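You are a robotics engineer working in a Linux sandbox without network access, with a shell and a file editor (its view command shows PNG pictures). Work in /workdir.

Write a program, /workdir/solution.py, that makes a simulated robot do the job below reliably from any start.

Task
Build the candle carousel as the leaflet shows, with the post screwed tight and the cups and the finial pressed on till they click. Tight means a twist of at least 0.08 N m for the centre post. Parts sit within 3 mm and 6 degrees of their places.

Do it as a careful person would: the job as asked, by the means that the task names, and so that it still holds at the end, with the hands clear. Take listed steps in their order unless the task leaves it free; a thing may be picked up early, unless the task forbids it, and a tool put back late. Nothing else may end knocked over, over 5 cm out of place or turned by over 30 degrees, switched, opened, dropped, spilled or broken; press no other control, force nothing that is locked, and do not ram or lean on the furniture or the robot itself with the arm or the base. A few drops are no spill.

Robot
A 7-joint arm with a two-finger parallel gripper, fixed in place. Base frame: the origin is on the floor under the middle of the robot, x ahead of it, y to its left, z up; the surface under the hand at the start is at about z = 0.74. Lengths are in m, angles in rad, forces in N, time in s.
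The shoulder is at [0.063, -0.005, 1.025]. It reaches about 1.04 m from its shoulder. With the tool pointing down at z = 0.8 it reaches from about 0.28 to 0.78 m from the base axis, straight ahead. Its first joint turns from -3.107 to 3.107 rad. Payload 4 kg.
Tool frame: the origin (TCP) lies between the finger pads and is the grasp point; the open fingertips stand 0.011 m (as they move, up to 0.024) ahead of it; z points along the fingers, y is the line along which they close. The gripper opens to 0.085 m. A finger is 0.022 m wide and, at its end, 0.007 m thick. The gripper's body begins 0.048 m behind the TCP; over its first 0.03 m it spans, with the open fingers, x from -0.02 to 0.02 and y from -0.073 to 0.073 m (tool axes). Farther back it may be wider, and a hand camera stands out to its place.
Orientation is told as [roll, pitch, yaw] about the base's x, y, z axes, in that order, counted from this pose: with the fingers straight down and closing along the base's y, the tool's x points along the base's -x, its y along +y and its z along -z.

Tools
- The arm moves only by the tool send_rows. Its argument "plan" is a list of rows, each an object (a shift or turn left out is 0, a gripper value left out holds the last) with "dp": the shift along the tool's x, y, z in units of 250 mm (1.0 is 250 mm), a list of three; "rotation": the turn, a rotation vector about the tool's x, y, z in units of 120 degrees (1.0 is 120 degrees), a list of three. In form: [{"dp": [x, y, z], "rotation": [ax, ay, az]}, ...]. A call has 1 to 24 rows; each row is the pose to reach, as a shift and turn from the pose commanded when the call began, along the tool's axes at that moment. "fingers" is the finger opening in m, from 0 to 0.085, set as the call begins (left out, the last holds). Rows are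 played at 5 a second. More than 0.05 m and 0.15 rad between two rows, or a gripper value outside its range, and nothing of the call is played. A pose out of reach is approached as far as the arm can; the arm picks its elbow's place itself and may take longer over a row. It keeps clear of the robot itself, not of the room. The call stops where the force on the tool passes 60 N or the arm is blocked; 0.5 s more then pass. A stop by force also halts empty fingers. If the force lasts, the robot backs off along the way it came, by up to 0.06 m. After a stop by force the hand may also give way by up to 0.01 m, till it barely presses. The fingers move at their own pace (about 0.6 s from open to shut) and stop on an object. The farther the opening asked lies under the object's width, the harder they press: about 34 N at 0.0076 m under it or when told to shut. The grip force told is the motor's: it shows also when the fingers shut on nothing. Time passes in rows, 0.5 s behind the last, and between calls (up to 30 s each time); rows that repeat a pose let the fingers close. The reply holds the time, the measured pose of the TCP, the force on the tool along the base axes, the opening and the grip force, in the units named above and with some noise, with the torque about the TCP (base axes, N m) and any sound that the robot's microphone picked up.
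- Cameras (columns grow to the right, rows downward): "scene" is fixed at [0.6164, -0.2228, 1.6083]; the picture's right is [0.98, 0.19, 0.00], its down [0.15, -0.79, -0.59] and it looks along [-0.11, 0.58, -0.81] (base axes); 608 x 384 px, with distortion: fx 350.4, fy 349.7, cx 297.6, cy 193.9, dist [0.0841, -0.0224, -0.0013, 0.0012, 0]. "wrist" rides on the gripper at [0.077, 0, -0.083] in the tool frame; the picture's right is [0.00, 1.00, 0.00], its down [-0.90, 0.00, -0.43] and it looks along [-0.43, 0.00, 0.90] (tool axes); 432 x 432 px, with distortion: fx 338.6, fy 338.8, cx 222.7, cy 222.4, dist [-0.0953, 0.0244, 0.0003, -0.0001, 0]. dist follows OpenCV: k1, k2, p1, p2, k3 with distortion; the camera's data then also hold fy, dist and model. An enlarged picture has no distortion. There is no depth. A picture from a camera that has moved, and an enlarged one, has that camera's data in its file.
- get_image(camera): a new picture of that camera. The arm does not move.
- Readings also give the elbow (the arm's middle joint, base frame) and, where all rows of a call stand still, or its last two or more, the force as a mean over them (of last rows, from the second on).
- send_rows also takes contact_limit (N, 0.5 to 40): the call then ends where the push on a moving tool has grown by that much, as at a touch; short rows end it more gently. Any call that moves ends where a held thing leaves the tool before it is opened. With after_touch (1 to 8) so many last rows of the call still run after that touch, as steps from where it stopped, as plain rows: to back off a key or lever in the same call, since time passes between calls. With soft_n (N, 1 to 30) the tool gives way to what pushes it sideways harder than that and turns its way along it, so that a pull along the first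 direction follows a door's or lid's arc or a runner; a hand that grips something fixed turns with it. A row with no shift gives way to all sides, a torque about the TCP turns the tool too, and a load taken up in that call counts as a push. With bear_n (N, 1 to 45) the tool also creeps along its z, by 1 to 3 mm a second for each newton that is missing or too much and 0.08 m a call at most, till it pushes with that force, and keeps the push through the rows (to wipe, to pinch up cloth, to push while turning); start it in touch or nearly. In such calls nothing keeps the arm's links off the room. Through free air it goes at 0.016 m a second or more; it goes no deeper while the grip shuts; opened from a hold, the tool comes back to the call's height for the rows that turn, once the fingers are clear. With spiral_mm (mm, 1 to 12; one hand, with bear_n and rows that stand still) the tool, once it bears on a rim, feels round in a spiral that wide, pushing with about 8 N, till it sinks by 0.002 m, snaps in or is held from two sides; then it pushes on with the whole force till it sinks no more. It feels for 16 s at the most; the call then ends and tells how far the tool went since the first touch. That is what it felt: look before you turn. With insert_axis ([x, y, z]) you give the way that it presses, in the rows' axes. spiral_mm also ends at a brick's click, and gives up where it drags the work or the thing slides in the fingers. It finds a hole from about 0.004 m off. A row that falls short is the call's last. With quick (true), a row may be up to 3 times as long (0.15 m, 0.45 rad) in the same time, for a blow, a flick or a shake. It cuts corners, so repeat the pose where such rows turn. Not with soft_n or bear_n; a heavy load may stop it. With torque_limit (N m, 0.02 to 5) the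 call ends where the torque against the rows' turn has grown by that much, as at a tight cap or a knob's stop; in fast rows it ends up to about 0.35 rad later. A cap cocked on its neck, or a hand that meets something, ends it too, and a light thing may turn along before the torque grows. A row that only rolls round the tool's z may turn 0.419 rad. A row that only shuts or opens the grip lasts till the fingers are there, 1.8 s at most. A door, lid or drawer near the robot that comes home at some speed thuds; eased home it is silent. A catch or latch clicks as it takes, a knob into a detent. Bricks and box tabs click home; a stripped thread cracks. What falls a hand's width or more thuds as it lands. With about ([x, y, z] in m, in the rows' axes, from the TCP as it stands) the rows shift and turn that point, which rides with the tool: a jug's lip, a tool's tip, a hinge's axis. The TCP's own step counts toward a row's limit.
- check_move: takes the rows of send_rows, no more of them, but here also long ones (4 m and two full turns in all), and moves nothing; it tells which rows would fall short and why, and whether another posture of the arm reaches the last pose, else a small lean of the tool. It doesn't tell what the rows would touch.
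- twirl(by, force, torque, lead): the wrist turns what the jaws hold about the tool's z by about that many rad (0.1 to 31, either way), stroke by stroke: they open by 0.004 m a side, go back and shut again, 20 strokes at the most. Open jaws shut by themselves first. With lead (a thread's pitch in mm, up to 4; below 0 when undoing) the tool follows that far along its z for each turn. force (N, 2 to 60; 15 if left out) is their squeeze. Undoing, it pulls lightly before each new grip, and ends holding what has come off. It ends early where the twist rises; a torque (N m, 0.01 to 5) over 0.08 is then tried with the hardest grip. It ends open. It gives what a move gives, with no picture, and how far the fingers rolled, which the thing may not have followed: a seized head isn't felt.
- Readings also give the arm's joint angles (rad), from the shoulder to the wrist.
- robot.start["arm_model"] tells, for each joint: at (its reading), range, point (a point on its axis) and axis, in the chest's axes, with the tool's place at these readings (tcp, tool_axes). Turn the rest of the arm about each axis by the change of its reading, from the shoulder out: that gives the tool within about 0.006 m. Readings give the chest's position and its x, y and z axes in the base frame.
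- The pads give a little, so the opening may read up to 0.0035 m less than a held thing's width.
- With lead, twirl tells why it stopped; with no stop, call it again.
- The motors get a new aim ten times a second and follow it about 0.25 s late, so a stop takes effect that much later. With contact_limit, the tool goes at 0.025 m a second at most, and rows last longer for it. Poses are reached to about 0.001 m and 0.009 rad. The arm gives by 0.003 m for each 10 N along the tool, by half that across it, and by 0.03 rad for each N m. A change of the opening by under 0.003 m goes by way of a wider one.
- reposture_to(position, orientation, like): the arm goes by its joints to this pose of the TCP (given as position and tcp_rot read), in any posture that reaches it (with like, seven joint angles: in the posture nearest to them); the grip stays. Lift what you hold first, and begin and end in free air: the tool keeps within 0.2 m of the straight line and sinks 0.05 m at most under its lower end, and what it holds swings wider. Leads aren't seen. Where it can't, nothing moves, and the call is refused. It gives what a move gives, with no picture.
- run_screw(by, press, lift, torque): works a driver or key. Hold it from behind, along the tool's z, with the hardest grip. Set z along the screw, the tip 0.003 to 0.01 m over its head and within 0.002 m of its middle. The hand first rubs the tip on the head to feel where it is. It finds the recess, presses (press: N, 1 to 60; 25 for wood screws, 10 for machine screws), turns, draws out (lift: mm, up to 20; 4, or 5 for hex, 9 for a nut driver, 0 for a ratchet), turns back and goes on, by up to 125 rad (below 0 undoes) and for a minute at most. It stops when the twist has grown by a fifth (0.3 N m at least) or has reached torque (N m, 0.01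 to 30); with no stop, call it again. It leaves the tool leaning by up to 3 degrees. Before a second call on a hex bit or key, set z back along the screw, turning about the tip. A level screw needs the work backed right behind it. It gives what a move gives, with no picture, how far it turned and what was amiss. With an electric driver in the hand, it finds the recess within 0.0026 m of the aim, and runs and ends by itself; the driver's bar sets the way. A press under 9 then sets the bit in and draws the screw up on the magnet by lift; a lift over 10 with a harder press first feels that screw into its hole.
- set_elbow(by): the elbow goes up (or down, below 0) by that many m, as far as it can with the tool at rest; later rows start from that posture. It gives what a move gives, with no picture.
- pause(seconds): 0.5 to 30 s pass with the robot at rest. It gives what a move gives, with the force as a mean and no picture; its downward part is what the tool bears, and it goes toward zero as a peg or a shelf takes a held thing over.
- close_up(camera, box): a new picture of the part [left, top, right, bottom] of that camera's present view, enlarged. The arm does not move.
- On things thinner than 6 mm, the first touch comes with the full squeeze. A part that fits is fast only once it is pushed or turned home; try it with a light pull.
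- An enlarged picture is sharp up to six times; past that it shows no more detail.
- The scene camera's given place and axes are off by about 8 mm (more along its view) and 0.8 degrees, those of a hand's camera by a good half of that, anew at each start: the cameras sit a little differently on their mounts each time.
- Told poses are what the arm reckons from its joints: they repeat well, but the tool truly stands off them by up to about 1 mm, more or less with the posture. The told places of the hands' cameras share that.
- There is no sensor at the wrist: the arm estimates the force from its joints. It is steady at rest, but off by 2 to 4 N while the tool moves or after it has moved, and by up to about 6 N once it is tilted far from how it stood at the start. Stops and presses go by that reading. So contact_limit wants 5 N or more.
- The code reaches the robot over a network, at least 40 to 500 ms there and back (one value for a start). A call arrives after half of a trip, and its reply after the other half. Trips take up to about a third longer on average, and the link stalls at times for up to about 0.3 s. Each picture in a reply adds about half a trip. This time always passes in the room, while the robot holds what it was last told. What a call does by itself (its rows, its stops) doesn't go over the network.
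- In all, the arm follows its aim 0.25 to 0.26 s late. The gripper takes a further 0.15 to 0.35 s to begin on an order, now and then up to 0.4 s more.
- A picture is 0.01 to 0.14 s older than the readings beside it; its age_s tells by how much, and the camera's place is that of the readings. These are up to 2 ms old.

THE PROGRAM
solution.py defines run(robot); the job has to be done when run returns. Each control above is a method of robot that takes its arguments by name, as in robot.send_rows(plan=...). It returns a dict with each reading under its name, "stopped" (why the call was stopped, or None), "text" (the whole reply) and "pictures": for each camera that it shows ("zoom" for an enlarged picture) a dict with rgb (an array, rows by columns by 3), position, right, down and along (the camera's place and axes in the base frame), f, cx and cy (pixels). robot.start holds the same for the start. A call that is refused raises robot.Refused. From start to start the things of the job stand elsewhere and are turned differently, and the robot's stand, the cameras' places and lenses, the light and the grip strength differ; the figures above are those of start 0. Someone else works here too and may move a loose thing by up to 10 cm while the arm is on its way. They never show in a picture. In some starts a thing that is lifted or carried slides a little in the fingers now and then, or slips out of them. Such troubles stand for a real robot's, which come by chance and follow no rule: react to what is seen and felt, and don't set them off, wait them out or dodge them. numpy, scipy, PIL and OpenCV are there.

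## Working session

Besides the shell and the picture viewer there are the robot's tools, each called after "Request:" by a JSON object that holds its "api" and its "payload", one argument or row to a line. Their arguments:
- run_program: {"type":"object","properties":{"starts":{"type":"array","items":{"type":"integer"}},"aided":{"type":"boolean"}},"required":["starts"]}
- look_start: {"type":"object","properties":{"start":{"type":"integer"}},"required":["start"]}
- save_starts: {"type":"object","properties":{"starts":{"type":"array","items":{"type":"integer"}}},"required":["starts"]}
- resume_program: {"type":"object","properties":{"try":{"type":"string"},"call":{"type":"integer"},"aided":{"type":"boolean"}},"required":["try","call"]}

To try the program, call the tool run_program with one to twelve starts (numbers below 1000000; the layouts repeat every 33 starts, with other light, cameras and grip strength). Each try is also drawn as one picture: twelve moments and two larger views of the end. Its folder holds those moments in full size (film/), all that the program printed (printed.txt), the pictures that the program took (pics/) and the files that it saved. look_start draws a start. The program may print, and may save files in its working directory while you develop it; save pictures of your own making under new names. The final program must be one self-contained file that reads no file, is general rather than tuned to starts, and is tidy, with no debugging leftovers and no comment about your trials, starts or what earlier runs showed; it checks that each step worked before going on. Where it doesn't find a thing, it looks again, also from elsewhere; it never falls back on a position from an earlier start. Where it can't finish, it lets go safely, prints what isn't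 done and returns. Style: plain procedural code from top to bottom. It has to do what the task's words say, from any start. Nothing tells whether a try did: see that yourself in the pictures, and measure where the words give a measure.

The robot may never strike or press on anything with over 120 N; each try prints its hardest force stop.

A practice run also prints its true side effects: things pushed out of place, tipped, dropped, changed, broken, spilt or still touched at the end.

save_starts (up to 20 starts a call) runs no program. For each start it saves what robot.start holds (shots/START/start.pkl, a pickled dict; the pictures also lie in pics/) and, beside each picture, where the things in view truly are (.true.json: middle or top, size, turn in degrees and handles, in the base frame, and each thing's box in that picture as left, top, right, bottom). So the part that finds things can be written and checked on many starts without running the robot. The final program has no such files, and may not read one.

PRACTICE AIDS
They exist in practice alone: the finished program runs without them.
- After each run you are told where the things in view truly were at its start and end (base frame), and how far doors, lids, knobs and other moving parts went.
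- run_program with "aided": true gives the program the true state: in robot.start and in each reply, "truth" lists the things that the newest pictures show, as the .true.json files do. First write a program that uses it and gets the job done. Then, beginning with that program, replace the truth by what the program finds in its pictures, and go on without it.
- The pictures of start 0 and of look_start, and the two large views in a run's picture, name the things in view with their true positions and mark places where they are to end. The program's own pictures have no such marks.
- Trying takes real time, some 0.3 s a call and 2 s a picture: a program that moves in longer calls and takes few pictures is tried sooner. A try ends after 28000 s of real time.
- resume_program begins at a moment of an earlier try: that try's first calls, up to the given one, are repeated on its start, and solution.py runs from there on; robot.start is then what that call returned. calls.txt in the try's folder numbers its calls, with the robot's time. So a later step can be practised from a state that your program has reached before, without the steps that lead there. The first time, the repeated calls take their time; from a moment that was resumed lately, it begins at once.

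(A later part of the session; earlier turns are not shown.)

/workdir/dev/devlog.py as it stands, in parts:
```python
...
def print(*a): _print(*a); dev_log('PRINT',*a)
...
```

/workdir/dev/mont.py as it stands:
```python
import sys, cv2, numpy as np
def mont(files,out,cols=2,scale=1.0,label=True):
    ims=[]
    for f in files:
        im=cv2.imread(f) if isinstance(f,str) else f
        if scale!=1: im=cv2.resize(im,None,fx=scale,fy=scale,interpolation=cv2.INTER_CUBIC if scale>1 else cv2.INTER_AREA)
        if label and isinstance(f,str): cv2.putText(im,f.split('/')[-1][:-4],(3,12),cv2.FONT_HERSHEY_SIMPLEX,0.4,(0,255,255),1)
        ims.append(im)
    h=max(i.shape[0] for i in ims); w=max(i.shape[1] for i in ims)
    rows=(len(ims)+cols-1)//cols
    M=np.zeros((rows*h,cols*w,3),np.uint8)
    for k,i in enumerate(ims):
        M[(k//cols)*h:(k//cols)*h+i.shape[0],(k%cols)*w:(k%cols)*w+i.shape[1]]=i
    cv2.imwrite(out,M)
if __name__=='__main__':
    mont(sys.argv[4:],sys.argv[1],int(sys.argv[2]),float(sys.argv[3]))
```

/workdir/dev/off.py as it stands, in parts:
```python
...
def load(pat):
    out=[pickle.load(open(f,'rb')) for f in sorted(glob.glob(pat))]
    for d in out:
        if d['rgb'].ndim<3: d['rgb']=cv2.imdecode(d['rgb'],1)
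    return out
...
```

View /workdir/runs/025_start48/film.png

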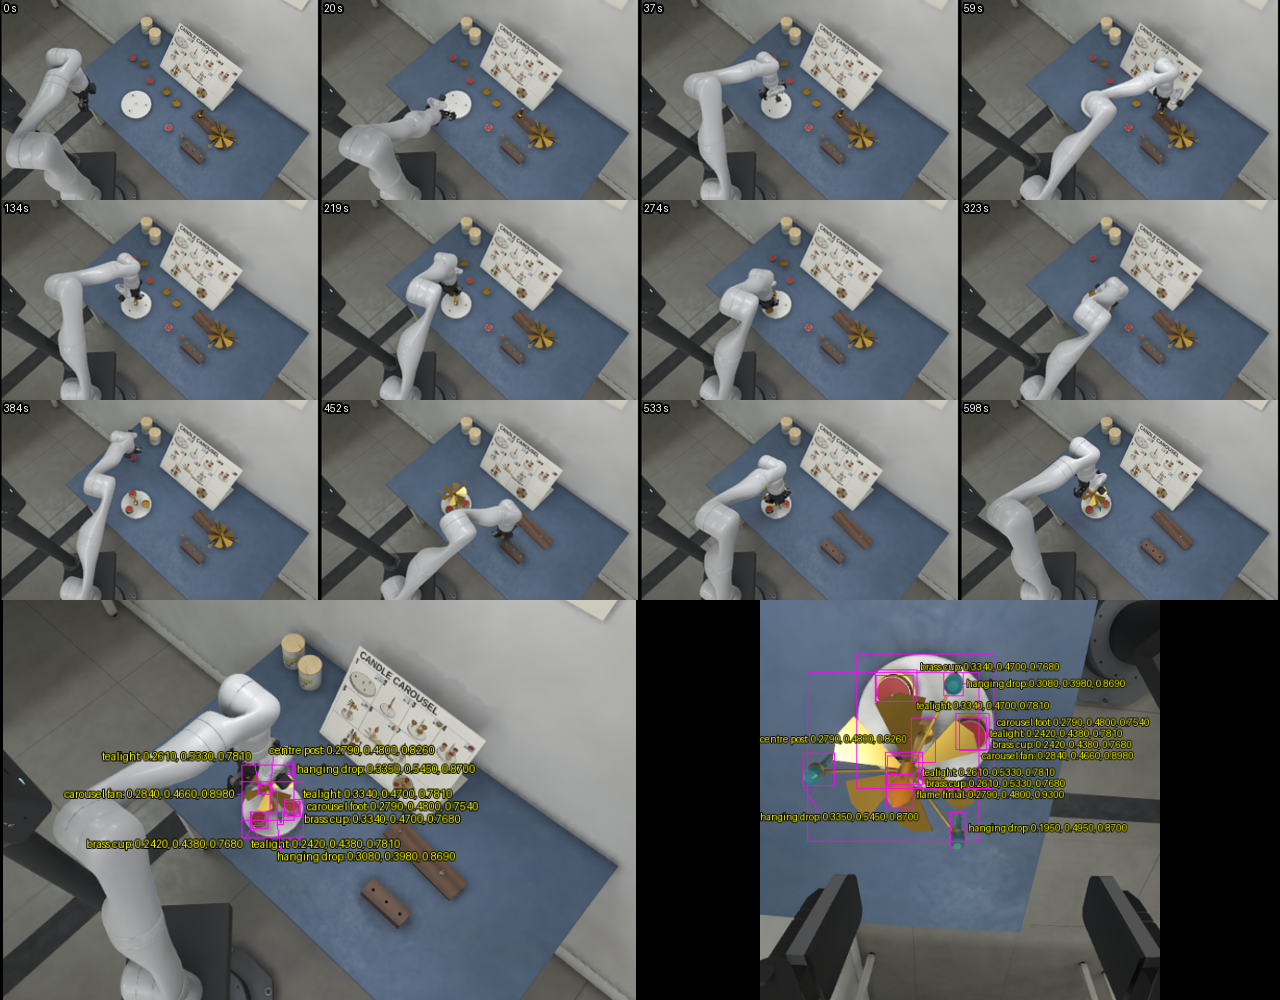

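```bash
cd /workdir; cat runs/025_start48/pics/000_scene.json; echo; cat runs/025_start48/pics/000_wrist.json; echo; python3 - <<'E'
import json,glob,pickle,re
import numpy as np
np.set_printoptions(precision=3,suppress=True)
seen={}
for f in glob.glob('runs/*/pics/000_scene.json'):
    s=int(re.search(r'start(\d+)',f).group(1)); 
    if s in seen: continue
    d=json.load(open(f)); w=json.load(open(f.replace('scene','wrist'))); seen[s]=(d,w)
for s in sorted(seen,key=lambda s:(s%33,s)):
    d,w=seen[s]; p=np.array(d['position']); print(s,s%33,p,np.array(d['along']),'r',round(np.hypot(*p[:2]),2),'bear',round(np.arctan2(p[1],p[0]),2),'wrist',np.array(w['position']))
E
```

```text
{"position": [0.3766, -0.1162, 2.0982], "right": [0.9995, -0.0307, 0.0], "down": [-0.028, -0.9119, -0.4095], "along": [0.0126, 0.4093, -0.9123], "f": 499.3, "cx": 297.6, "cy": 193.9, "fy": 498.4, "dist": [0.0841, -0.0224, -0.0013, 0.0012, 0], "model": "radial", "age_s": 0.03}
{"position": [0.017, 0.3636, 1.1635], "right": [-0.0014, 1.0, 0.0008], "down": [0.9036, 0.001, 0.4284], "along": [0.4284, 0.0013, -0.9036], "f": 338.6, "cx": 222.7, "cy": 222.4, "fy": 338.8, "dist": [-0.0953, 0.0244, 0.0003, -0.0001, 0], "model": "radial", "age_s": 0.023}
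0 0 [ 0.616 -0.223  1.608] [-0.11   0.583 -0.805] r 0.66 bear -0.35 wrist [0.301 0.262 1.078]
33 0 [0.314 0.213 1.8  ] [ 0.213  0.24  -0.947] r 0.38 bear 0.6 wrist [0.359 0.146 1.15 ]
1 1 [0.297 0.241 1.798] [ 0.126  0.112 -0.986] r 0.38 bear 0.68 wrist [0.102 0.424 1.081]
34 1 [0.323 0.233 1.8  ] [ 0.116  0.117 -0.986] r 0.4 bear 0.62 wrist [0.215 0.356 1.067]
2 2 [-0.081 -0.56   1.473] [ 0.616  0.476 -0.627] r 0.57 bear -1.71 wrist [ 0.386 -0.091  1.158]
35 2 [ 0.271 -0.183  1.788] [ 0.195  0.047 -0.98 ] r 0.33 bear -0.6 wrist [0.366 0.123 1.117]
68 2 [ 0.2   -0.305  1.751] [ 0.283  0.163 -0.945] r 0.36 bear -0.99 wrist [0.362 0.136 1.155]
3 3 [0.228 0.233 1.803] [ 0.175 -0.005 -0.985] r 0.33 bear 0.8 wrist [ 0.453 -0.11   1.095]
36 3 [ 0.418 -0.059  1.808] [-0.021  0.279 -0.96 ] r 0.42 bear -0.14 wrist [0.22  0.344 1.141]
4 4 [0.541 0.052 1.784] [-0.075  0.316 -0.946] r 0.54 bear 0.1 wrist [0.28  0.289 1.124]
37 4 [0.301 0.113 1.788] [ 0.175  0.231 -0.957] r 0.32 bear 0.36 wrist [0.102 0.413 1.142]
70 4 [0.376 0.234 1.821] [ 0.074  0.112 -0.991] r 0.44 bear 0.56 wrist [0.268 0.305 1.151]
5 5 [0.255 0.237 1.809] [ 0.115  0.057 -0.992] r 0.35 bear 0.75 wrist [0.353 0.121 1.064]
38 5 [0.416 0.011 1.802] [-0.043  0.255 -0.966] r 0.42 bear 0.03 wrist [0.123 0.414 1.166]
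71 5 [0.375 0.082 1.814] [ 0.046  0.215 -0.976] r 0.38 bear 0.22 wrist [0.133 0.409 1.149]
6 6 [ 0.238 -0.285  1.842] [ 0.215  0.254 -0.943] r 0.37 bear -0.88 wrist [0.371 0.108 1.172]
39 6 [0.207 0.238 1.837] [ 0.228 -0.136 -0.964] r 0.32 bear 0.86 wrist [ 0.384 -0.015  1.161]
7 7 [0.059 0.15  1.826] [ 0.394  0.126 -0.91 ] r 0.16 bear 1.19 wrist [ 0.429 -0.198  1.077]
40 7 [ 0.528 -0.184  1.841] [-0.04   0.371 -0.928] r 0.56 bear -0.34 wrist [0.275 0.344 1.065]
8 8 [ 0.085 -0.042  2.196] [ 0.251 -0.021 -0.968] r 0.09 bear -0.46 wrist [ 0.357 -0.152  1.139]
41 8 [ 0.008 -0.918  1.846] [ 0.367  0.593 -0.717] r 0.92 bear -1.56 wrist [0.392 0.116 1.156]
9 9 [0.244 0.179 1.816] [ 0.125  0.165 -0.978] r 0.3 bear 0.63 wrist [0.025 0.448 1.112]
42 9 [0.203 0.308 1.827] [ 0.187  0.04  -0.982] r 0.37 bear 0.99 wrist [0.023 0.449 1.098]
10 10 [0.269 0.056 1.803] [ 0.195 -0.155 -0.969] r 0.27 bear 0.2 wrist [ 0.312 -0.232  1.083]
43 10 [-0.161 -0.989  1.558] [ 0.464  0.702 -0.54 ] r 1.0 bear -1.73 wrist [0.383 0.064 1.155]
11 11 [0.339 0.01  1.809] [ 0.162  0.198 -0.967] r 0.34 bear 0.03 wrist [0.105 0.449 1.066]
44 11 [ 0.185 -0.041  2.141] [ 0.276  0.2   -0.94 ] r 0.19 bear -0.22 wrist [0.444 0.164 1.089]
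12 12 [ 0.121 -0.102  2.077] [ 0.273  0.263 -0.925] r 0.16 bear -0.7 wrist [0.336 0.177 1.105]
45 12 [-0.281  0.449  1.385] [ 0.783 -0.207 -0.587] r 0.53 bear 2.13 wrist [0.278 0.286 1.084]
13 13 [ 0.286 -0.207  1.788] [ 0.043  0.157 -0.987] r 0.35 bear -0.63 wrist [0.448 0.144 1.072]
46 13 [ 0.178 -0.419  2.084] [ 0.161  0.296 -0.942] r 0.45 bear -1.17 wrist [0.368 0.121 1.119]
14 14 [0.179 0.184 1.74 ] [ 0.255  0.075 -0.964] r 0.26 bear 0.8 wrist [0.371 0.1   1.171]
47 14 [ 0.177 -0.111  2.054] [ 0.208  0.303 -0.93 ] r 0.21 bear -0.56 wrist [0.377 0.238 1.062]
15 15 [0.253 0.256 1.83 ] [ 0.114  0.151 -0.982] r 0.36 bear 0.79 wrist [0.247 0.327 1.07 ]
48 15 [ 0.377 -0.116  2.098] [ 0.013  0.409 -0.912] r 0.39 bear -0.3 wrist [0.017 0.364 1.163]
16 16 [0.257 0.157 1.806] [ 0.241  0.081 -0.967] r 0.3 bear 0.55 wrist [0.102 0.424 1.124]
49 16 [ 0.485 -0.119  1.767] [ 0.011  0.363 -0.932] r 0.5 bear -0.24 wrist [0.174 0.359 1.126]
17 17 [0.333 0.192 1.796] [ 0.197  0.057 -0.979] r 0.38 bear 0.52 wrist [0.358 0.023 1.163]
50 17 [0.251 0.049 2.13 ] [ 0.227  0.123 -0.966] r 0.26 bear 0.19 wrist [0.379 0.06  1.138]
18 18 [0.152 0.177 1.795] [ 0.186  0.198 -0.963] r 0.23 bear 0.86 wrist [0.433 0.091 1.139]
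51 18 [-0.318  0.673  1.361] [ 0.755 -0.292 -0.587] r 0.74 bear 2.01 wrist [0.302 0.359 1.062]
19 19 [0.457 0.082 1.859] [ 0.097  0.098 -0.991] r 0.46 bear 0.18 wrist [0.261 0.312 1.161]
52 19 [ 0.605 -0.1    1.808] [-0.075  0.319 -0.945] r 0.61 bear -0.16 wrist [0.342 0.192 1.152]
```

View /workdir/runs/025_start48/pics/000_scene.png

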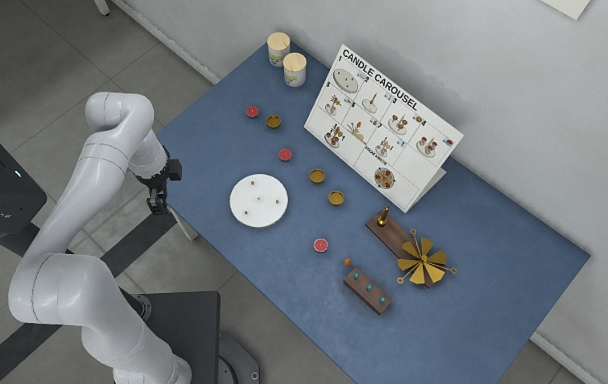

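View /workdir/runs/025_start48/film/00_0s.png

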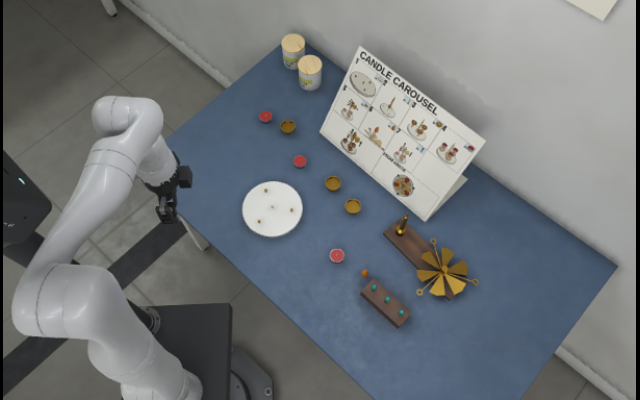

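Request:
{"api": "save_starts", "payload": {
  "starts": [48]
}}

```text
shots/48: start.pkl, pics/000_scene.true.json, pics/000_wrist.true.json
```

```bash
cd /workdir; F=""; for s in 8 44 12 47 50 46 45 51 43 2 41 7; do F="$F $(ls runs/*_start$s/pics/000_scene.png | tail -1)"; done; python3 dev/mont.py tmp/m.png 3 0.9 $F
```

```text
(no output)
```

View /workdir/tmp/m.png

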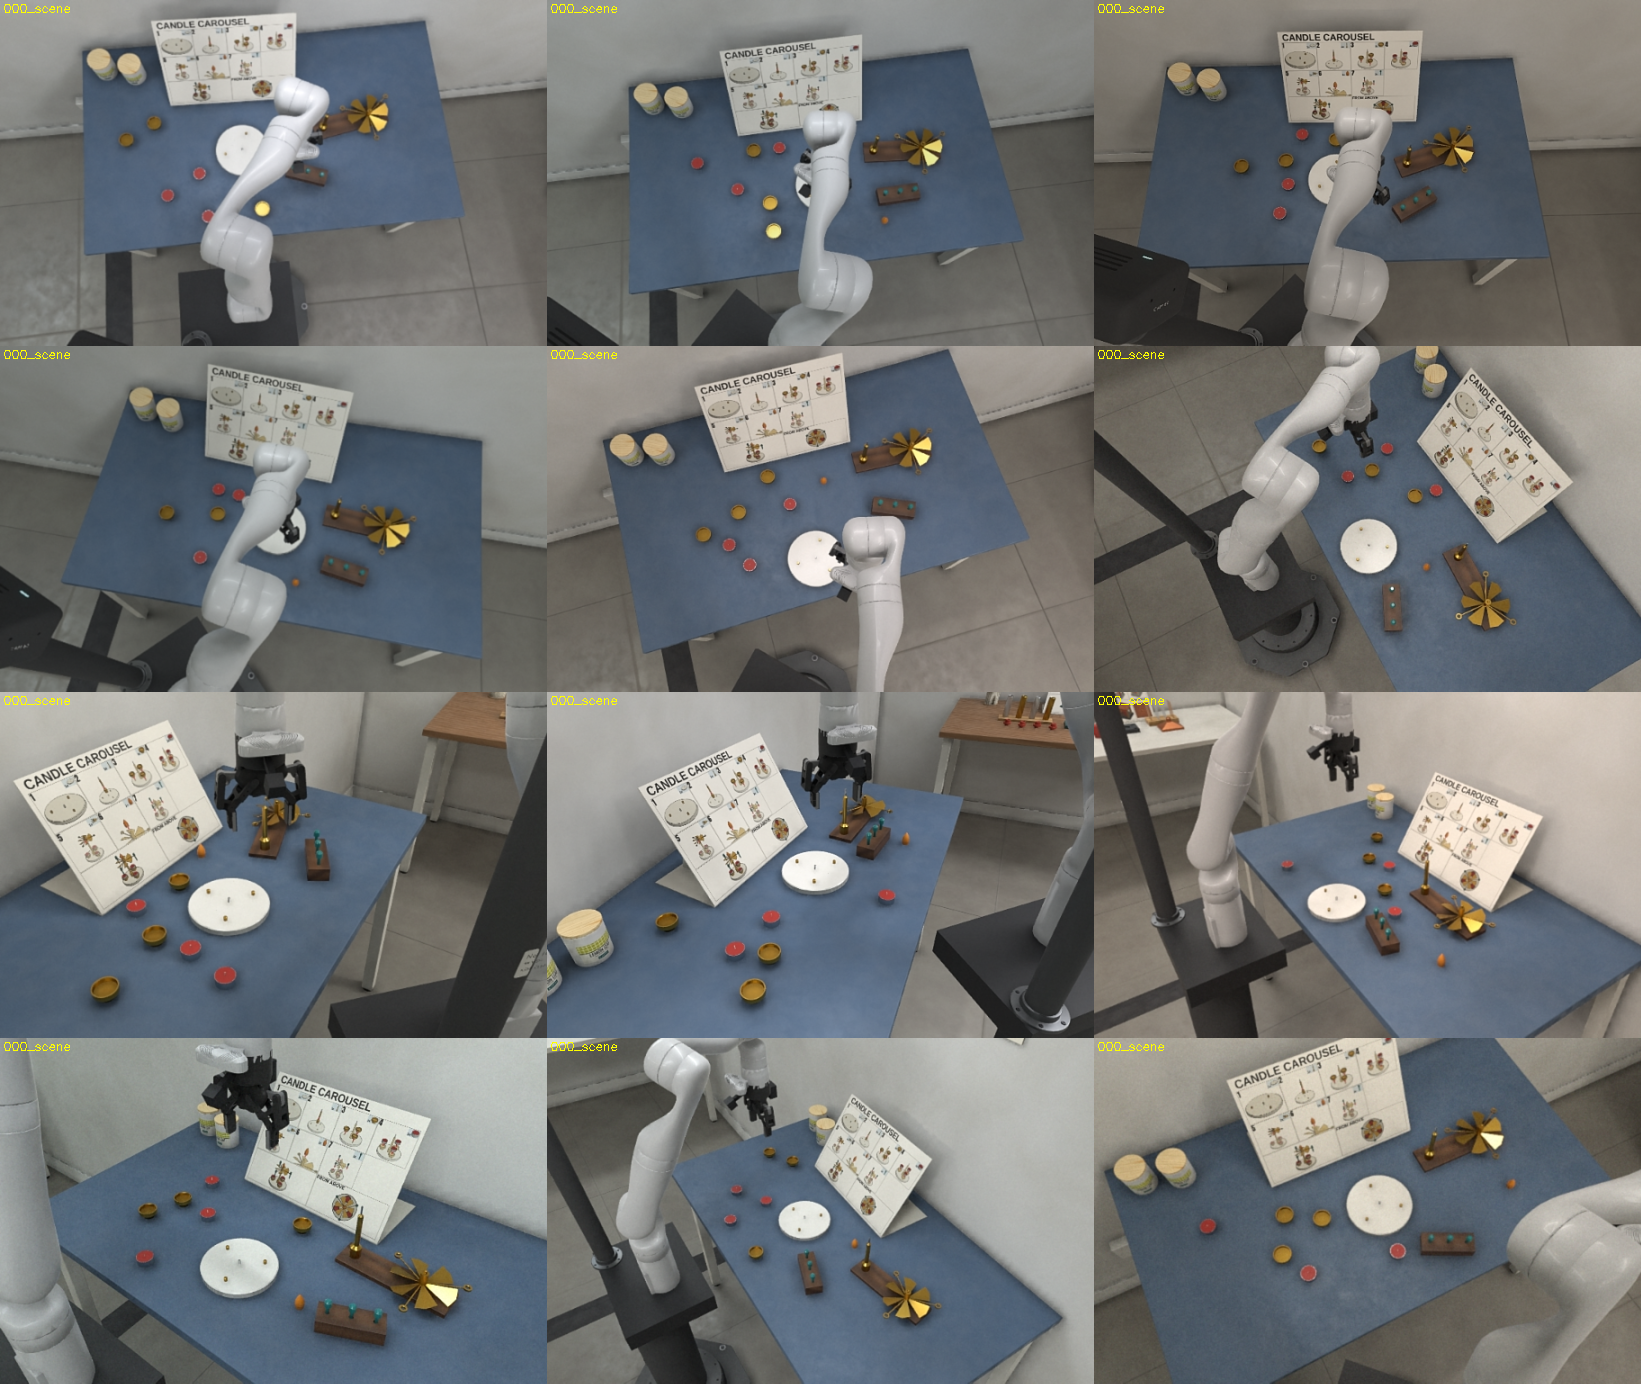

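```bash
cd /workdir; python3 - <<'E'
import json,glob,pickle,cv2
import numpy as np
np.set_printoptions(precision=3,suppress=True,linewidth=160)
st=pickle.load(open('shots/48/start.pkl','rb'))
print({k:v for k,v in st.items() if k not in('pictures','text','arm_model')}); print(st['arm_model'])
def cam(s):
    d=json.load(open(sorted(glob.glob(f'runs/*_start{s}/pics/000_scene.json'))[-1])); return d
def ray(s,uv):
    d=cam(s); K=np.array([[d['f'],0,d['cx']],[0,d['fy'],d['cy']],[0,0,1]])
    x=cv2.undistortPoints(np.array([[uv]],float),K,np.array(d['dist']))[0,0]
    r=np.array(d['right'])*x[0]+np.array(d['down'])*x[1]+np.array(d['along']); return np.array(d['position']),r/np.linalg.norm(r)
def tri(obs):
    A=0;b=0
    for s,uv in obs:
        p,r=ray(s,uv); M=np.eye(3)-np.outer(r,r); A=A+M;b=b+M@p
    x=np.linalg.solve(A,b); return x,[np.linalg.norm(np.cross(x-ray(s,uv)[0],ray(s,uv)[1])) for s,uv in obs]
print('led',tri([(12,(60,287)),(47,(27,275)),(48,(17,173))]))
print('flange',tri([(43,((1168-1094)/.9,(915-692)/.9)),(41,((606-547)/.9,(1260-1038)/.9)),(51,((1040-547)/.9,(1008-692)/.9)),(46,((1207-1094)/.9,(546-346)/.9))]))
ims=[]
for s,b in ((12,(0,240,160,384)),(47,(0,220,160,364)),(48,(0,130,160,274))):
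    im=cv2.imread(sorted(glob.glob(f'runs/*_start{s}/pics/000_scene.png'))[-1])[b[1]:b[3],b[0]:b[2]]
    ims.append(cv2.resize(np.clip(im*2.0,0,255).astype(np.uint8),None,fx=3,fy=3,interpolation=cv2.INTER_CUBIC))
cv2.imwrite('tmp/m.png',np.hstack(ims))
for f in sorted(glob.glob('shots/*/start.pkl')):
    s=pickle.load(open(f,'rb')); print(f,np.array(s['position']),np.array(s['joint angles']),np.array(s['elbow']))
E
```

```text
{'stopped': None, 'clock': 0.0, 'position': [0.0943, 0.364, 1.081], 'tcp_rot': [-0.002, 0.0, 0.0], 'ft_force': [0.0, 0.0, 0.0], 'wrist_torque': [0.0, 0.0, 0.0], 'width': 0.0851, 'grasp_force': 0.0, 'joint angles': [1.471, 0.133, -0.002, 1.602, 0.0, 1.407, 1.669], 'elbow': [0.0712, 0.0551, 1.442], 'chest position': [-0.0, 0.0, 1.0248], 'chest axes': [[1.0, -0.0002, 0.0], [0.0002, 1.0, 0.0], [0.0, 0.0, 1.0]]}
{'at': [1.47149, 0.13317, -0.00227, 1.60169, -0.00017, 1.40761, 1.66784], 'range': [[-3.05433, 3.05433], [-2.19911, 2.19911], [-3.05433, 3.05433], [0.03491, 2.53073], [-3.05433, 3.05433], [-2.04204, 2.04204], [-3.05433, 3.05433]], 'point': [[0.06, 0.0, -0.1284], [0.0653, -0.0005, 0.0], [0.0745, 0.0266, 0.2085], [0.0709, 0.0551, 0.417], [0.0845, 0.2603, 0.383], [0.0944, 0.3644, 0.3657], [0.0941, 0.3642, 0.1982]], 'axis': [[0.0, 0.0, 1.0], [-0.9951, 0.0991, 0.0], [-0.0132, -0.1322, -0.9911], [-0.9953, 0.0969, 0.0003], [-0.0955, -0.9819, 0.1634], [-0.9953, 0.0969, 0.0004], [0.0005, 0.0009, 1.0]], 'slides': [False, False, False, False, False, False, False], 'tcp': [0.0941, 0.3641, 0.0562], 'tool_axes': [[-1.0, 0.0, 0.0005], [0.0, 1.0, -0.0009], [-0.0005, -0.0009, -1.0]]}
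led (array([0.018, 0.174, 1.502]), [np.float64(0.007296319972487813), np.float64(0.021124332697691917), np.float64(0.01701321296033168)])
flange (array([-0.055,  0.154,  0.744]), [np.float64(0.002355174621848924), np.float64(0.012031068670100257), np.float64(0.0015823818620328272), np.float64(0.011546272308372536)])
shots/0/start.pkl [0.378 0.261 0.995] [ 0.494  0.311 -0.253  1.669  0.084  1.175  2.374] [0.175 0.055 1.426]
shots/1/start.pkl [0.179 0.424 0.998] [ 1.269  0.356 -0.04   1.578  0.017  1.206  1.829] [0.109 0.138 1.419]
shots/10/start.pkl [ 0.39  -0.232  1.   ] [-0.264  0.281  0.461  1.705 -0.134  1.187 -2.384] [ 0.174 -0.037  1.428]
shots/11/start.pkl [0.183 0.449 0.983] [ 1.271  0.424 -0.044  1.524  0.019  1.192  1.824] [0.116 0.164 1.408]
shots/12/start.pkl [0.412 0.177 1.022] [-0.037  0.298 -0.658  1.653  0.19   1.255  2.482] [ 0.18  -0.011  1.428]
shots/13/start.pkl [0.524 0.144 0.989] [-0.183  0.6   -0.831  1.417  0.445  1.318  2.471] [ 0.289 -0.05   1.375]
shots/14/start.pkl [0.449 0.1   1.088] [-0.55   0.452 -1.243  1.454  0.426  1.536  2.468] [ 0.207 -0.102  1.406]
shots/15/start.pkl [0.323 0.327 0.987] [ 0.869  0.321 -0.026  1.667  0.01   1.154  2.241] [0.15  0.098 1.424]
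shots/16/start.pkl [0.178 0.424 1.042] [ 1.299  0.325  0.005  1.478 -0.002  1.339  1.847] [0.101 0.128 1.424]
shots/17/start.pkl [0.435 0.023 1.081] [-0.874  0.52  -1.494  1.55   0.52   1.552  2.524] [ 0.182 -0.163  1.393]
shots/18/start.pkl [0.51  0.09  1.057] [-0.429  0.579 -1.114  1.351  0.515  1.517  2.501] [ 0.261 -0.102  1.38 ]
shots/19/start.pkl [0.338 0.312 1.079] [ 0.805  0.257 -0.049  1.454  0.012  1.429  2.29 ] [0.138 0.073 1.432]
shots/2/start.pkl [ 0.463 -0.092  1.076] [ 0.171  0.258  0.531  1.492 -0.131  1.428 -2.777] [0.17  0.013 1.431]
shots/3/start.pkl [ 0.53  -0.111  1.012] [ 0.229  0.503  0.75   1.419 -0.342  1.353 -2.609] [0.263 0.04  1.392]
shots/4/start.pkl [0.357 0.289 1.042] [ 0.714  0.269 -0.073  1.559  0.019  1.314  2.353] [0.148 0.069 1.431]
shots/48/start.pkl [0.094 0.364 1.081] [ 1.471  0.133 -0.002  1.602  0.     1.407  1.669] [0.071 0.055 1.442]
shots/5/start.pkl [0.429 0.121 0.981] [-0.307  0.372 -0.838  1.758  0.3    1.145  2.52 ] [ 0.199 -0.052  1.419]
shots/6/start.pkl [0.447 0.108 1.09 ] [ 0.066  0.227 -0.258  1.468  0.056  1.454  2.815] [0.153 0.001 1.435]
shots/7/start.pkl [ 0.506 -0.198  0.995] [-0.019  0.51   0.649  1.436 -0.312  1.299 -2.454] [ 0.268 -0.011  1.39 ]
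shots/8/start.pkl [ 0.434 -0.152  1.056] [-0.031  0.239  0.463  1.571 -0.108  1.358 -2.637] [ 0.162 -0.009  1.433]
shots/9/start.pkl [0.102 0.448 1.03 ] [1.477 0.353 0.    1.477 0.002 1.311 1.665] [0.079 0.144 1.42 ]
```

View /workdir/tmp/m.png

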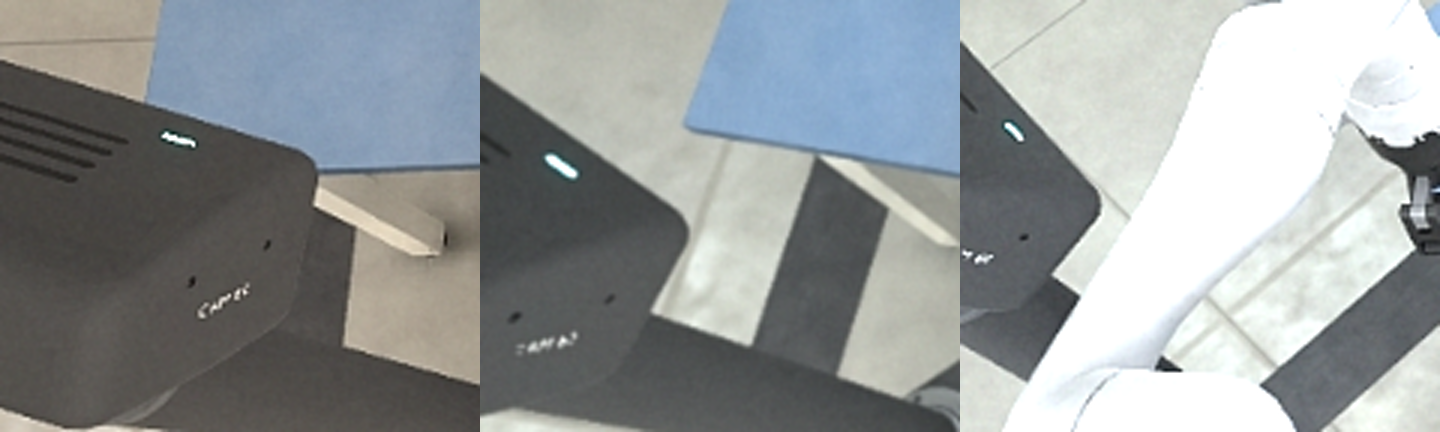

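```bash
cd /workdir; grep -n -E "STEP|PRINT|examined|wide|survey|slipped|left the tool" runs/025_start46/log.txt | cut -c1-210 | sed -n 1,70p
```

```text
4:[15 c9] survey -0.8761 0.4636 leaflet (array([ 0.71, -0.05,  0.74]), np.float64(0.06981317007977318)) missing []
24:[40 c22] STEP post 0 cpu 8.4155 q [ 0.19  0.38  0.5   2.15 -0.28  0.68 -2.02]
26:[47 c24]   v9 wide post [ 594.6 -228.9  752. ] yaw -0.0 slant 0.1 sc 0.83 m 0.97 |T d [ 0.6  0.1 -0. ] yaw -94.0 tilt 0 moved [-2.41  3.97  0.05] 0.0deg
47:[200 c47] STEP cup 0 cpu 10.7186 q [ 0.48  0.19  0.83  2.04 -0.17  0.98 -0.81]
49:[204 c49]   v17 wide cup [507.  142.8 740. ] yaw 0.0 slant 0.1 sc 0.94 m 0.95 |T d [ 1.   0.8 -0. ] yaw 157.0 tilt 0 moved [-0.74  1.06 -0.  ] 0.1deg
56:[217 c57]   >> stopped in row 4: the held thing left the tool; the commanded pose is now the measured one w 0.0000 g 23.9000 q [ 0.69  0.72  0.59  1.77 -0.54  0.81 -1.09]
57:[217 c57] PRINT Trying again: the cup slipped out of the fingers
72:[279 c89] survey -0.8761 0.4636 leaflet (array([ 0.71, -0.04,  0.74]), np.float64(0.06981317007977318)) missing []
84:[279 c89] STEP cup 0 cpu 28.8907 q [ 0.21  0.07 -0.27  1.6   0.03  0.93 -0.03]
88:[299 c96]   v37 examined cup [499.3 137.1 749.3] yaw -0.9 slant 52.2 sc 0.93 m 0.91 |T d [ 0.6  0.5 -0.3] yaw 140.0 tilt 52 moved [ 0.27 -0.95  0.84] 0.7deg
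89:[299 c96]   v38 examined cup [499.3 137.1 749.3] yaw -0.9 slant 52.2 sc 0.93 m 0.91 |T d [ 0.6  0.5 -0.3] yaw 140.0 tilt 52 moved [ 0.27 -0.95  0.84] 0.7deg
90:[299 c96]   v39 examined cup [499.3 137.1 749.3] yaw -0.9 slant 52.2 sc 0.93 m 0.91 |T d [ 0.6  0.5 -0.3] yaw 140.0 tilt 52 moved [ 0.27 -0.95  0.84] 0.7deg
99:[342 c105] PRINT set down -0.0109 [0.56 0.3  0.78] -0.0371
103:[365 c116]   v44 examined cup [573.  321.7 740.3] yaw -0.0 slant 0.2 sc 0.94 m 0.96 |T d [1.  0.6 0.3] yaw 172.0 tilt 0 moved [-10.02  -8.99  19.13] 79.7deg
104:[365 c116]   v45 examined cup [573.  321.7 740.3] yaw -0.0 slant 0.2 sc 0.94 m 0.96 |T d [1.  0.6 0.3] yaw 172.0 tilt 0 moved [-10.02  -8.99  19.13] 79.7deg
105:[365 c116]   v46 examined cup [573.  321.7 740.3] yaw -0.0 slant 0.2 sc 0.94 m 0.96 |T d [1.  0.6 0.3] yaw 172.0 tilt 0 moved [-10.02  -8.99  19.13] 79.7deg
107:[389 c118]   v47 wide cup [573.2 321.6 740.2] yaw 0.0 slant 0.0 sc 0.95 m 0.95 |T d [1.2 0.6 0.2] yaw 172.0 tilt 0 moved [ 0.09 -0.11  0.12] 0.2deg
129:[427 c141] STEP cup 1 cpu 88.6678 q [ 0.33  0.36  0.49  2.2  -0.28  0.64 -0.82]
131:[431 c143]   v55 wide cup [397.5 300.  739.9] yaw 0.0 slant 0.0 sc 0.93 m 0.96 |T d [ 0.5  0.  -0.1] yaw 5.0 tilt 0 moved [-0.29  1.1   0.1 ] 0.0deg
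135:[447 c152]   v57 examined cup [462.6 255.5 739.9] yaw 0.0 slant 0.8 sc 0.40 m 0.92 |T d [ 1.4  0.5 -0.2] yaw 5.0 tilt 0 moved [-78.55  -6.97   0.03] 0.8deg
136:[447 c152]   v58 examined cup [462.6 255.5 739.9] yaw 0.0 slant 0.8 sc 0.40 m 0.92 |T d [ 1.4  0.5 -0.2] yaw 5.0 tilt 0 moved [-78.55  -6.97   0.03] 0.8deg
137:[447 c152]   v59 examined cup [462.6 255.5 739.9] yaw 0.0 slant 0.8 sc 0.40 m 0.92 |T d [ 1.4  0.5 -0.2] yaw 5.0 tilt 0 moved [-78.55  -6.97   0.03] 0.8deg
138:[447 c152] PRINT Trying again: the cup is not where it was
148:[524 c177] survey -0.8761 0.4636 leaflet (array([ 0.71, -0.04,  0.74]), np.float64(0.06981317007977318)) missing []
159:[524 c177] STEP cup 1 cpu 134.4647 q [-0.14  0.1  -0.68  1.59  0.12  0.93 -0.1 ]
161:[533 c179]   v73 wide cup [581.8   0.4 739.9] yaw 0.0 slant 0.0 sc 0.95 m 0.93 |T d [ 0.9  0.4 -0.1] yaw 109.0 tilt 0 moved [-0.41 -0.04  0.07] 0.0deg
186:[575 c204] STEP cup 2 cpu 139.3005 q [-0.7   0.3  -0.23  2.29 -0.15  0.59  1.78]
188:[580 c206]   v81 wide cup [462.1 255.4 739.9] yaw 0.0 slant 0.0 sc 0.94 m 0.90 |T d [ 1.1  0.4 -0.1] yaw 5.0 tilt 0 moved [-0.47 -0.57  0.07] 0.0deg
210:[620 c230] STEP tealight 0 cpu 143.7579 q [-0.64  0.49 -0.49  2.    0.34  0.73  1.83]
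212:[623 c232]   v89 wide tealight [650.2 -13.9 740. ] yaw -0.0 slant 0.0 sc 0.96 m 1.00 |T d [ 1.2  0.1 -0. ] yaw 11.0 tilt 0 moved [ 0.16 -1.28  0.03] 0.0deg
231:[650 c254] STEP tealight 1 cpu 146.4918 q [-0.21  0.38 -0.2   2.2   0.13  0.57  0.68]
233:[654 c256]   v97 wide tealight [429.6 162.5 739.9] yaw -0.0 slant 0.0 sc 0.93 m 1.00 |T d [ 0.6  0.5 -0.1] yaw 154.0 tilt 0 moved [-0.69 -0.43  0.07] 0.0deg
252:[678 c274] STEP tealight 2 cpu 149.1506 q [-0.3   0.3   0.06  2.32 -0.04  0.51  0.29]
254:[682 c276]   v105 wide tealight [588.1 189.3 740. ] yaw -0.0 slant 0.0 sc 0.96 m 1.00 |T d [1.1 0.3 0. ] yaw 49.0 tilt 0 moved [-0.56 -0.08 -0.04] 0.0deg
262:[695 c284]   >> heard: thud | stopped in row 11: the held thing left the tool; the commanded pose is now the measured one w 0.0317 g 0.0000 q [-0.31  0.42 -0.08  1.97  0.04  0.75  0.28]
263:[695 c284] PRINT Trying again: the tealight slipped out of the fingers
269:[726 c302] survey -0.8761 0.4636 leaflet (array([ 0.71, -0.04,  0.74]), np.float64(0.06981317007977318)) missing []
276:[726 c302] STEP tealight 2 cpu 157.2260 q [ 0.24  0.07 -0.24  1.6   0.03  0.92 -0.02]
278:[733 c304]   v117 wide tealight [554.3  49.  739.9] yaw -0.0 slant 0.0 sc 0.94 m 1.00 |T d [ 0.3 -0.  -0.1] yaw 54.0 tilt 0 moved [-0.6  -0.42  0.11] 0.0deg
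286:[745 c312]   >> heard: thud | stopped in row 9: the held thing left the tool; the commanded pose is now the measured one w 0.0317 g 0.0000 q [-0.34  0.44 -0.07  2.03  0.04  0.67  0.37]
287:[745 c312] PRINT Trying again: the tealight slipped out of the fingers
293:[776 c330] survey -0.8761 0.4636 leaflet (array([ 0.71, -0.04,  0.74]), np.float64(0.06981317007977318)) missing []
300:[776 c330] STEP tealight 2 cpu 165.3012 q [ 0.21  0.07 -0.28  1.6   0.04  0.93 -0.04]
302:[783 c332]   v129 wide tealight [490.  -48.7 739.9] yaw 0.0 slant 0.0 sc 0.95 m 1.00 |T d [ 1.   0.3 -0.1] yaw 48.0 tilt 0 moved [-0.55 -0.5   0.09] 0.0deg
322:[805 c350] STEP fan 0 cpu 167.9946 q [-0.31  0.45 -0.03  2.03  0.01  0.65  0.39]
324:[808 c352]   v137 wide fan [ 584.2 -383.5  760.5] yaw 56.2 slant 0.1 sc 0.86 m 0.98 |T d [16.2 -0.5 -0.5] yaw -94.0 tilt 0 moved [-0.1   0.14 -0.04] 0.1deg
344:[838 c371] STEP finial 0 cpu 173.4644 q [-0.18  0.12  0.05  1.98 -0.01  1.04 -0.18]
346:[842 c373]   v145 wide finial [ 497.8 -211.3  740. ] yaw -0.0 slant 0.0 sc 0.77 m 0.89 |T d [ 0.8  0.7 -0. ] yaw 9.0 tilt 0 moved [-0.91 -0.35  0.01] 0.0deg
366:[868 c391] STEP drop 0 cpu 175.8860 q [-0.21  0.1   0.03  1.92 -0.01  1.11  0.01]
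368:[872 c393]   v153 wide drop [ 325.4 -308.8  746. ] yaw 0.0 slant 0.0 sc 0.79 m 0.90 |T d [ 0.4 -0.8 -0.5] yaw -117.0 tilt 2 moved [0.23 0.06 0.  ] 0.0deg
395:[904 c416] STEP drop 1 cpu 181.5864 q [ 0.16  0.3   0.32  1.82 -0.1   1.03 -1.71]
397:[907 c418]   v163 wide drop [ 367.4 -228.   746. ] yaw -0.0 slant 0.0 sc 0.65 m 0.94 |T d [1.4 0.1 0.5] yaw -117.0 tilt 0 moved [ 0.64  0.9  -0.01] 0.0deg
424:[939 c439] STEP drop 2 cpu 187.4418 q [ 0.03 -0.03  0.12  2.21  0.01  0.96 -0.33]
426:[942 c441]   v173 wide drop [ 347.3 -267.7  746. ] yaw -0.0 slant 0.0 sc 0.77 m 0.90 |T d [1.3 0.3 0.5] yaw -117.0 tilt 0 moved [-0.96  0.07 -0.04] 0.0deg
453:[976 c465] STEP end 0 cpu 193.3890 q [ 0.12  0.23  0.72  1.97 -0.18  1.   -0.83]
464:[987 c477] PRINT The carousel is built.
```

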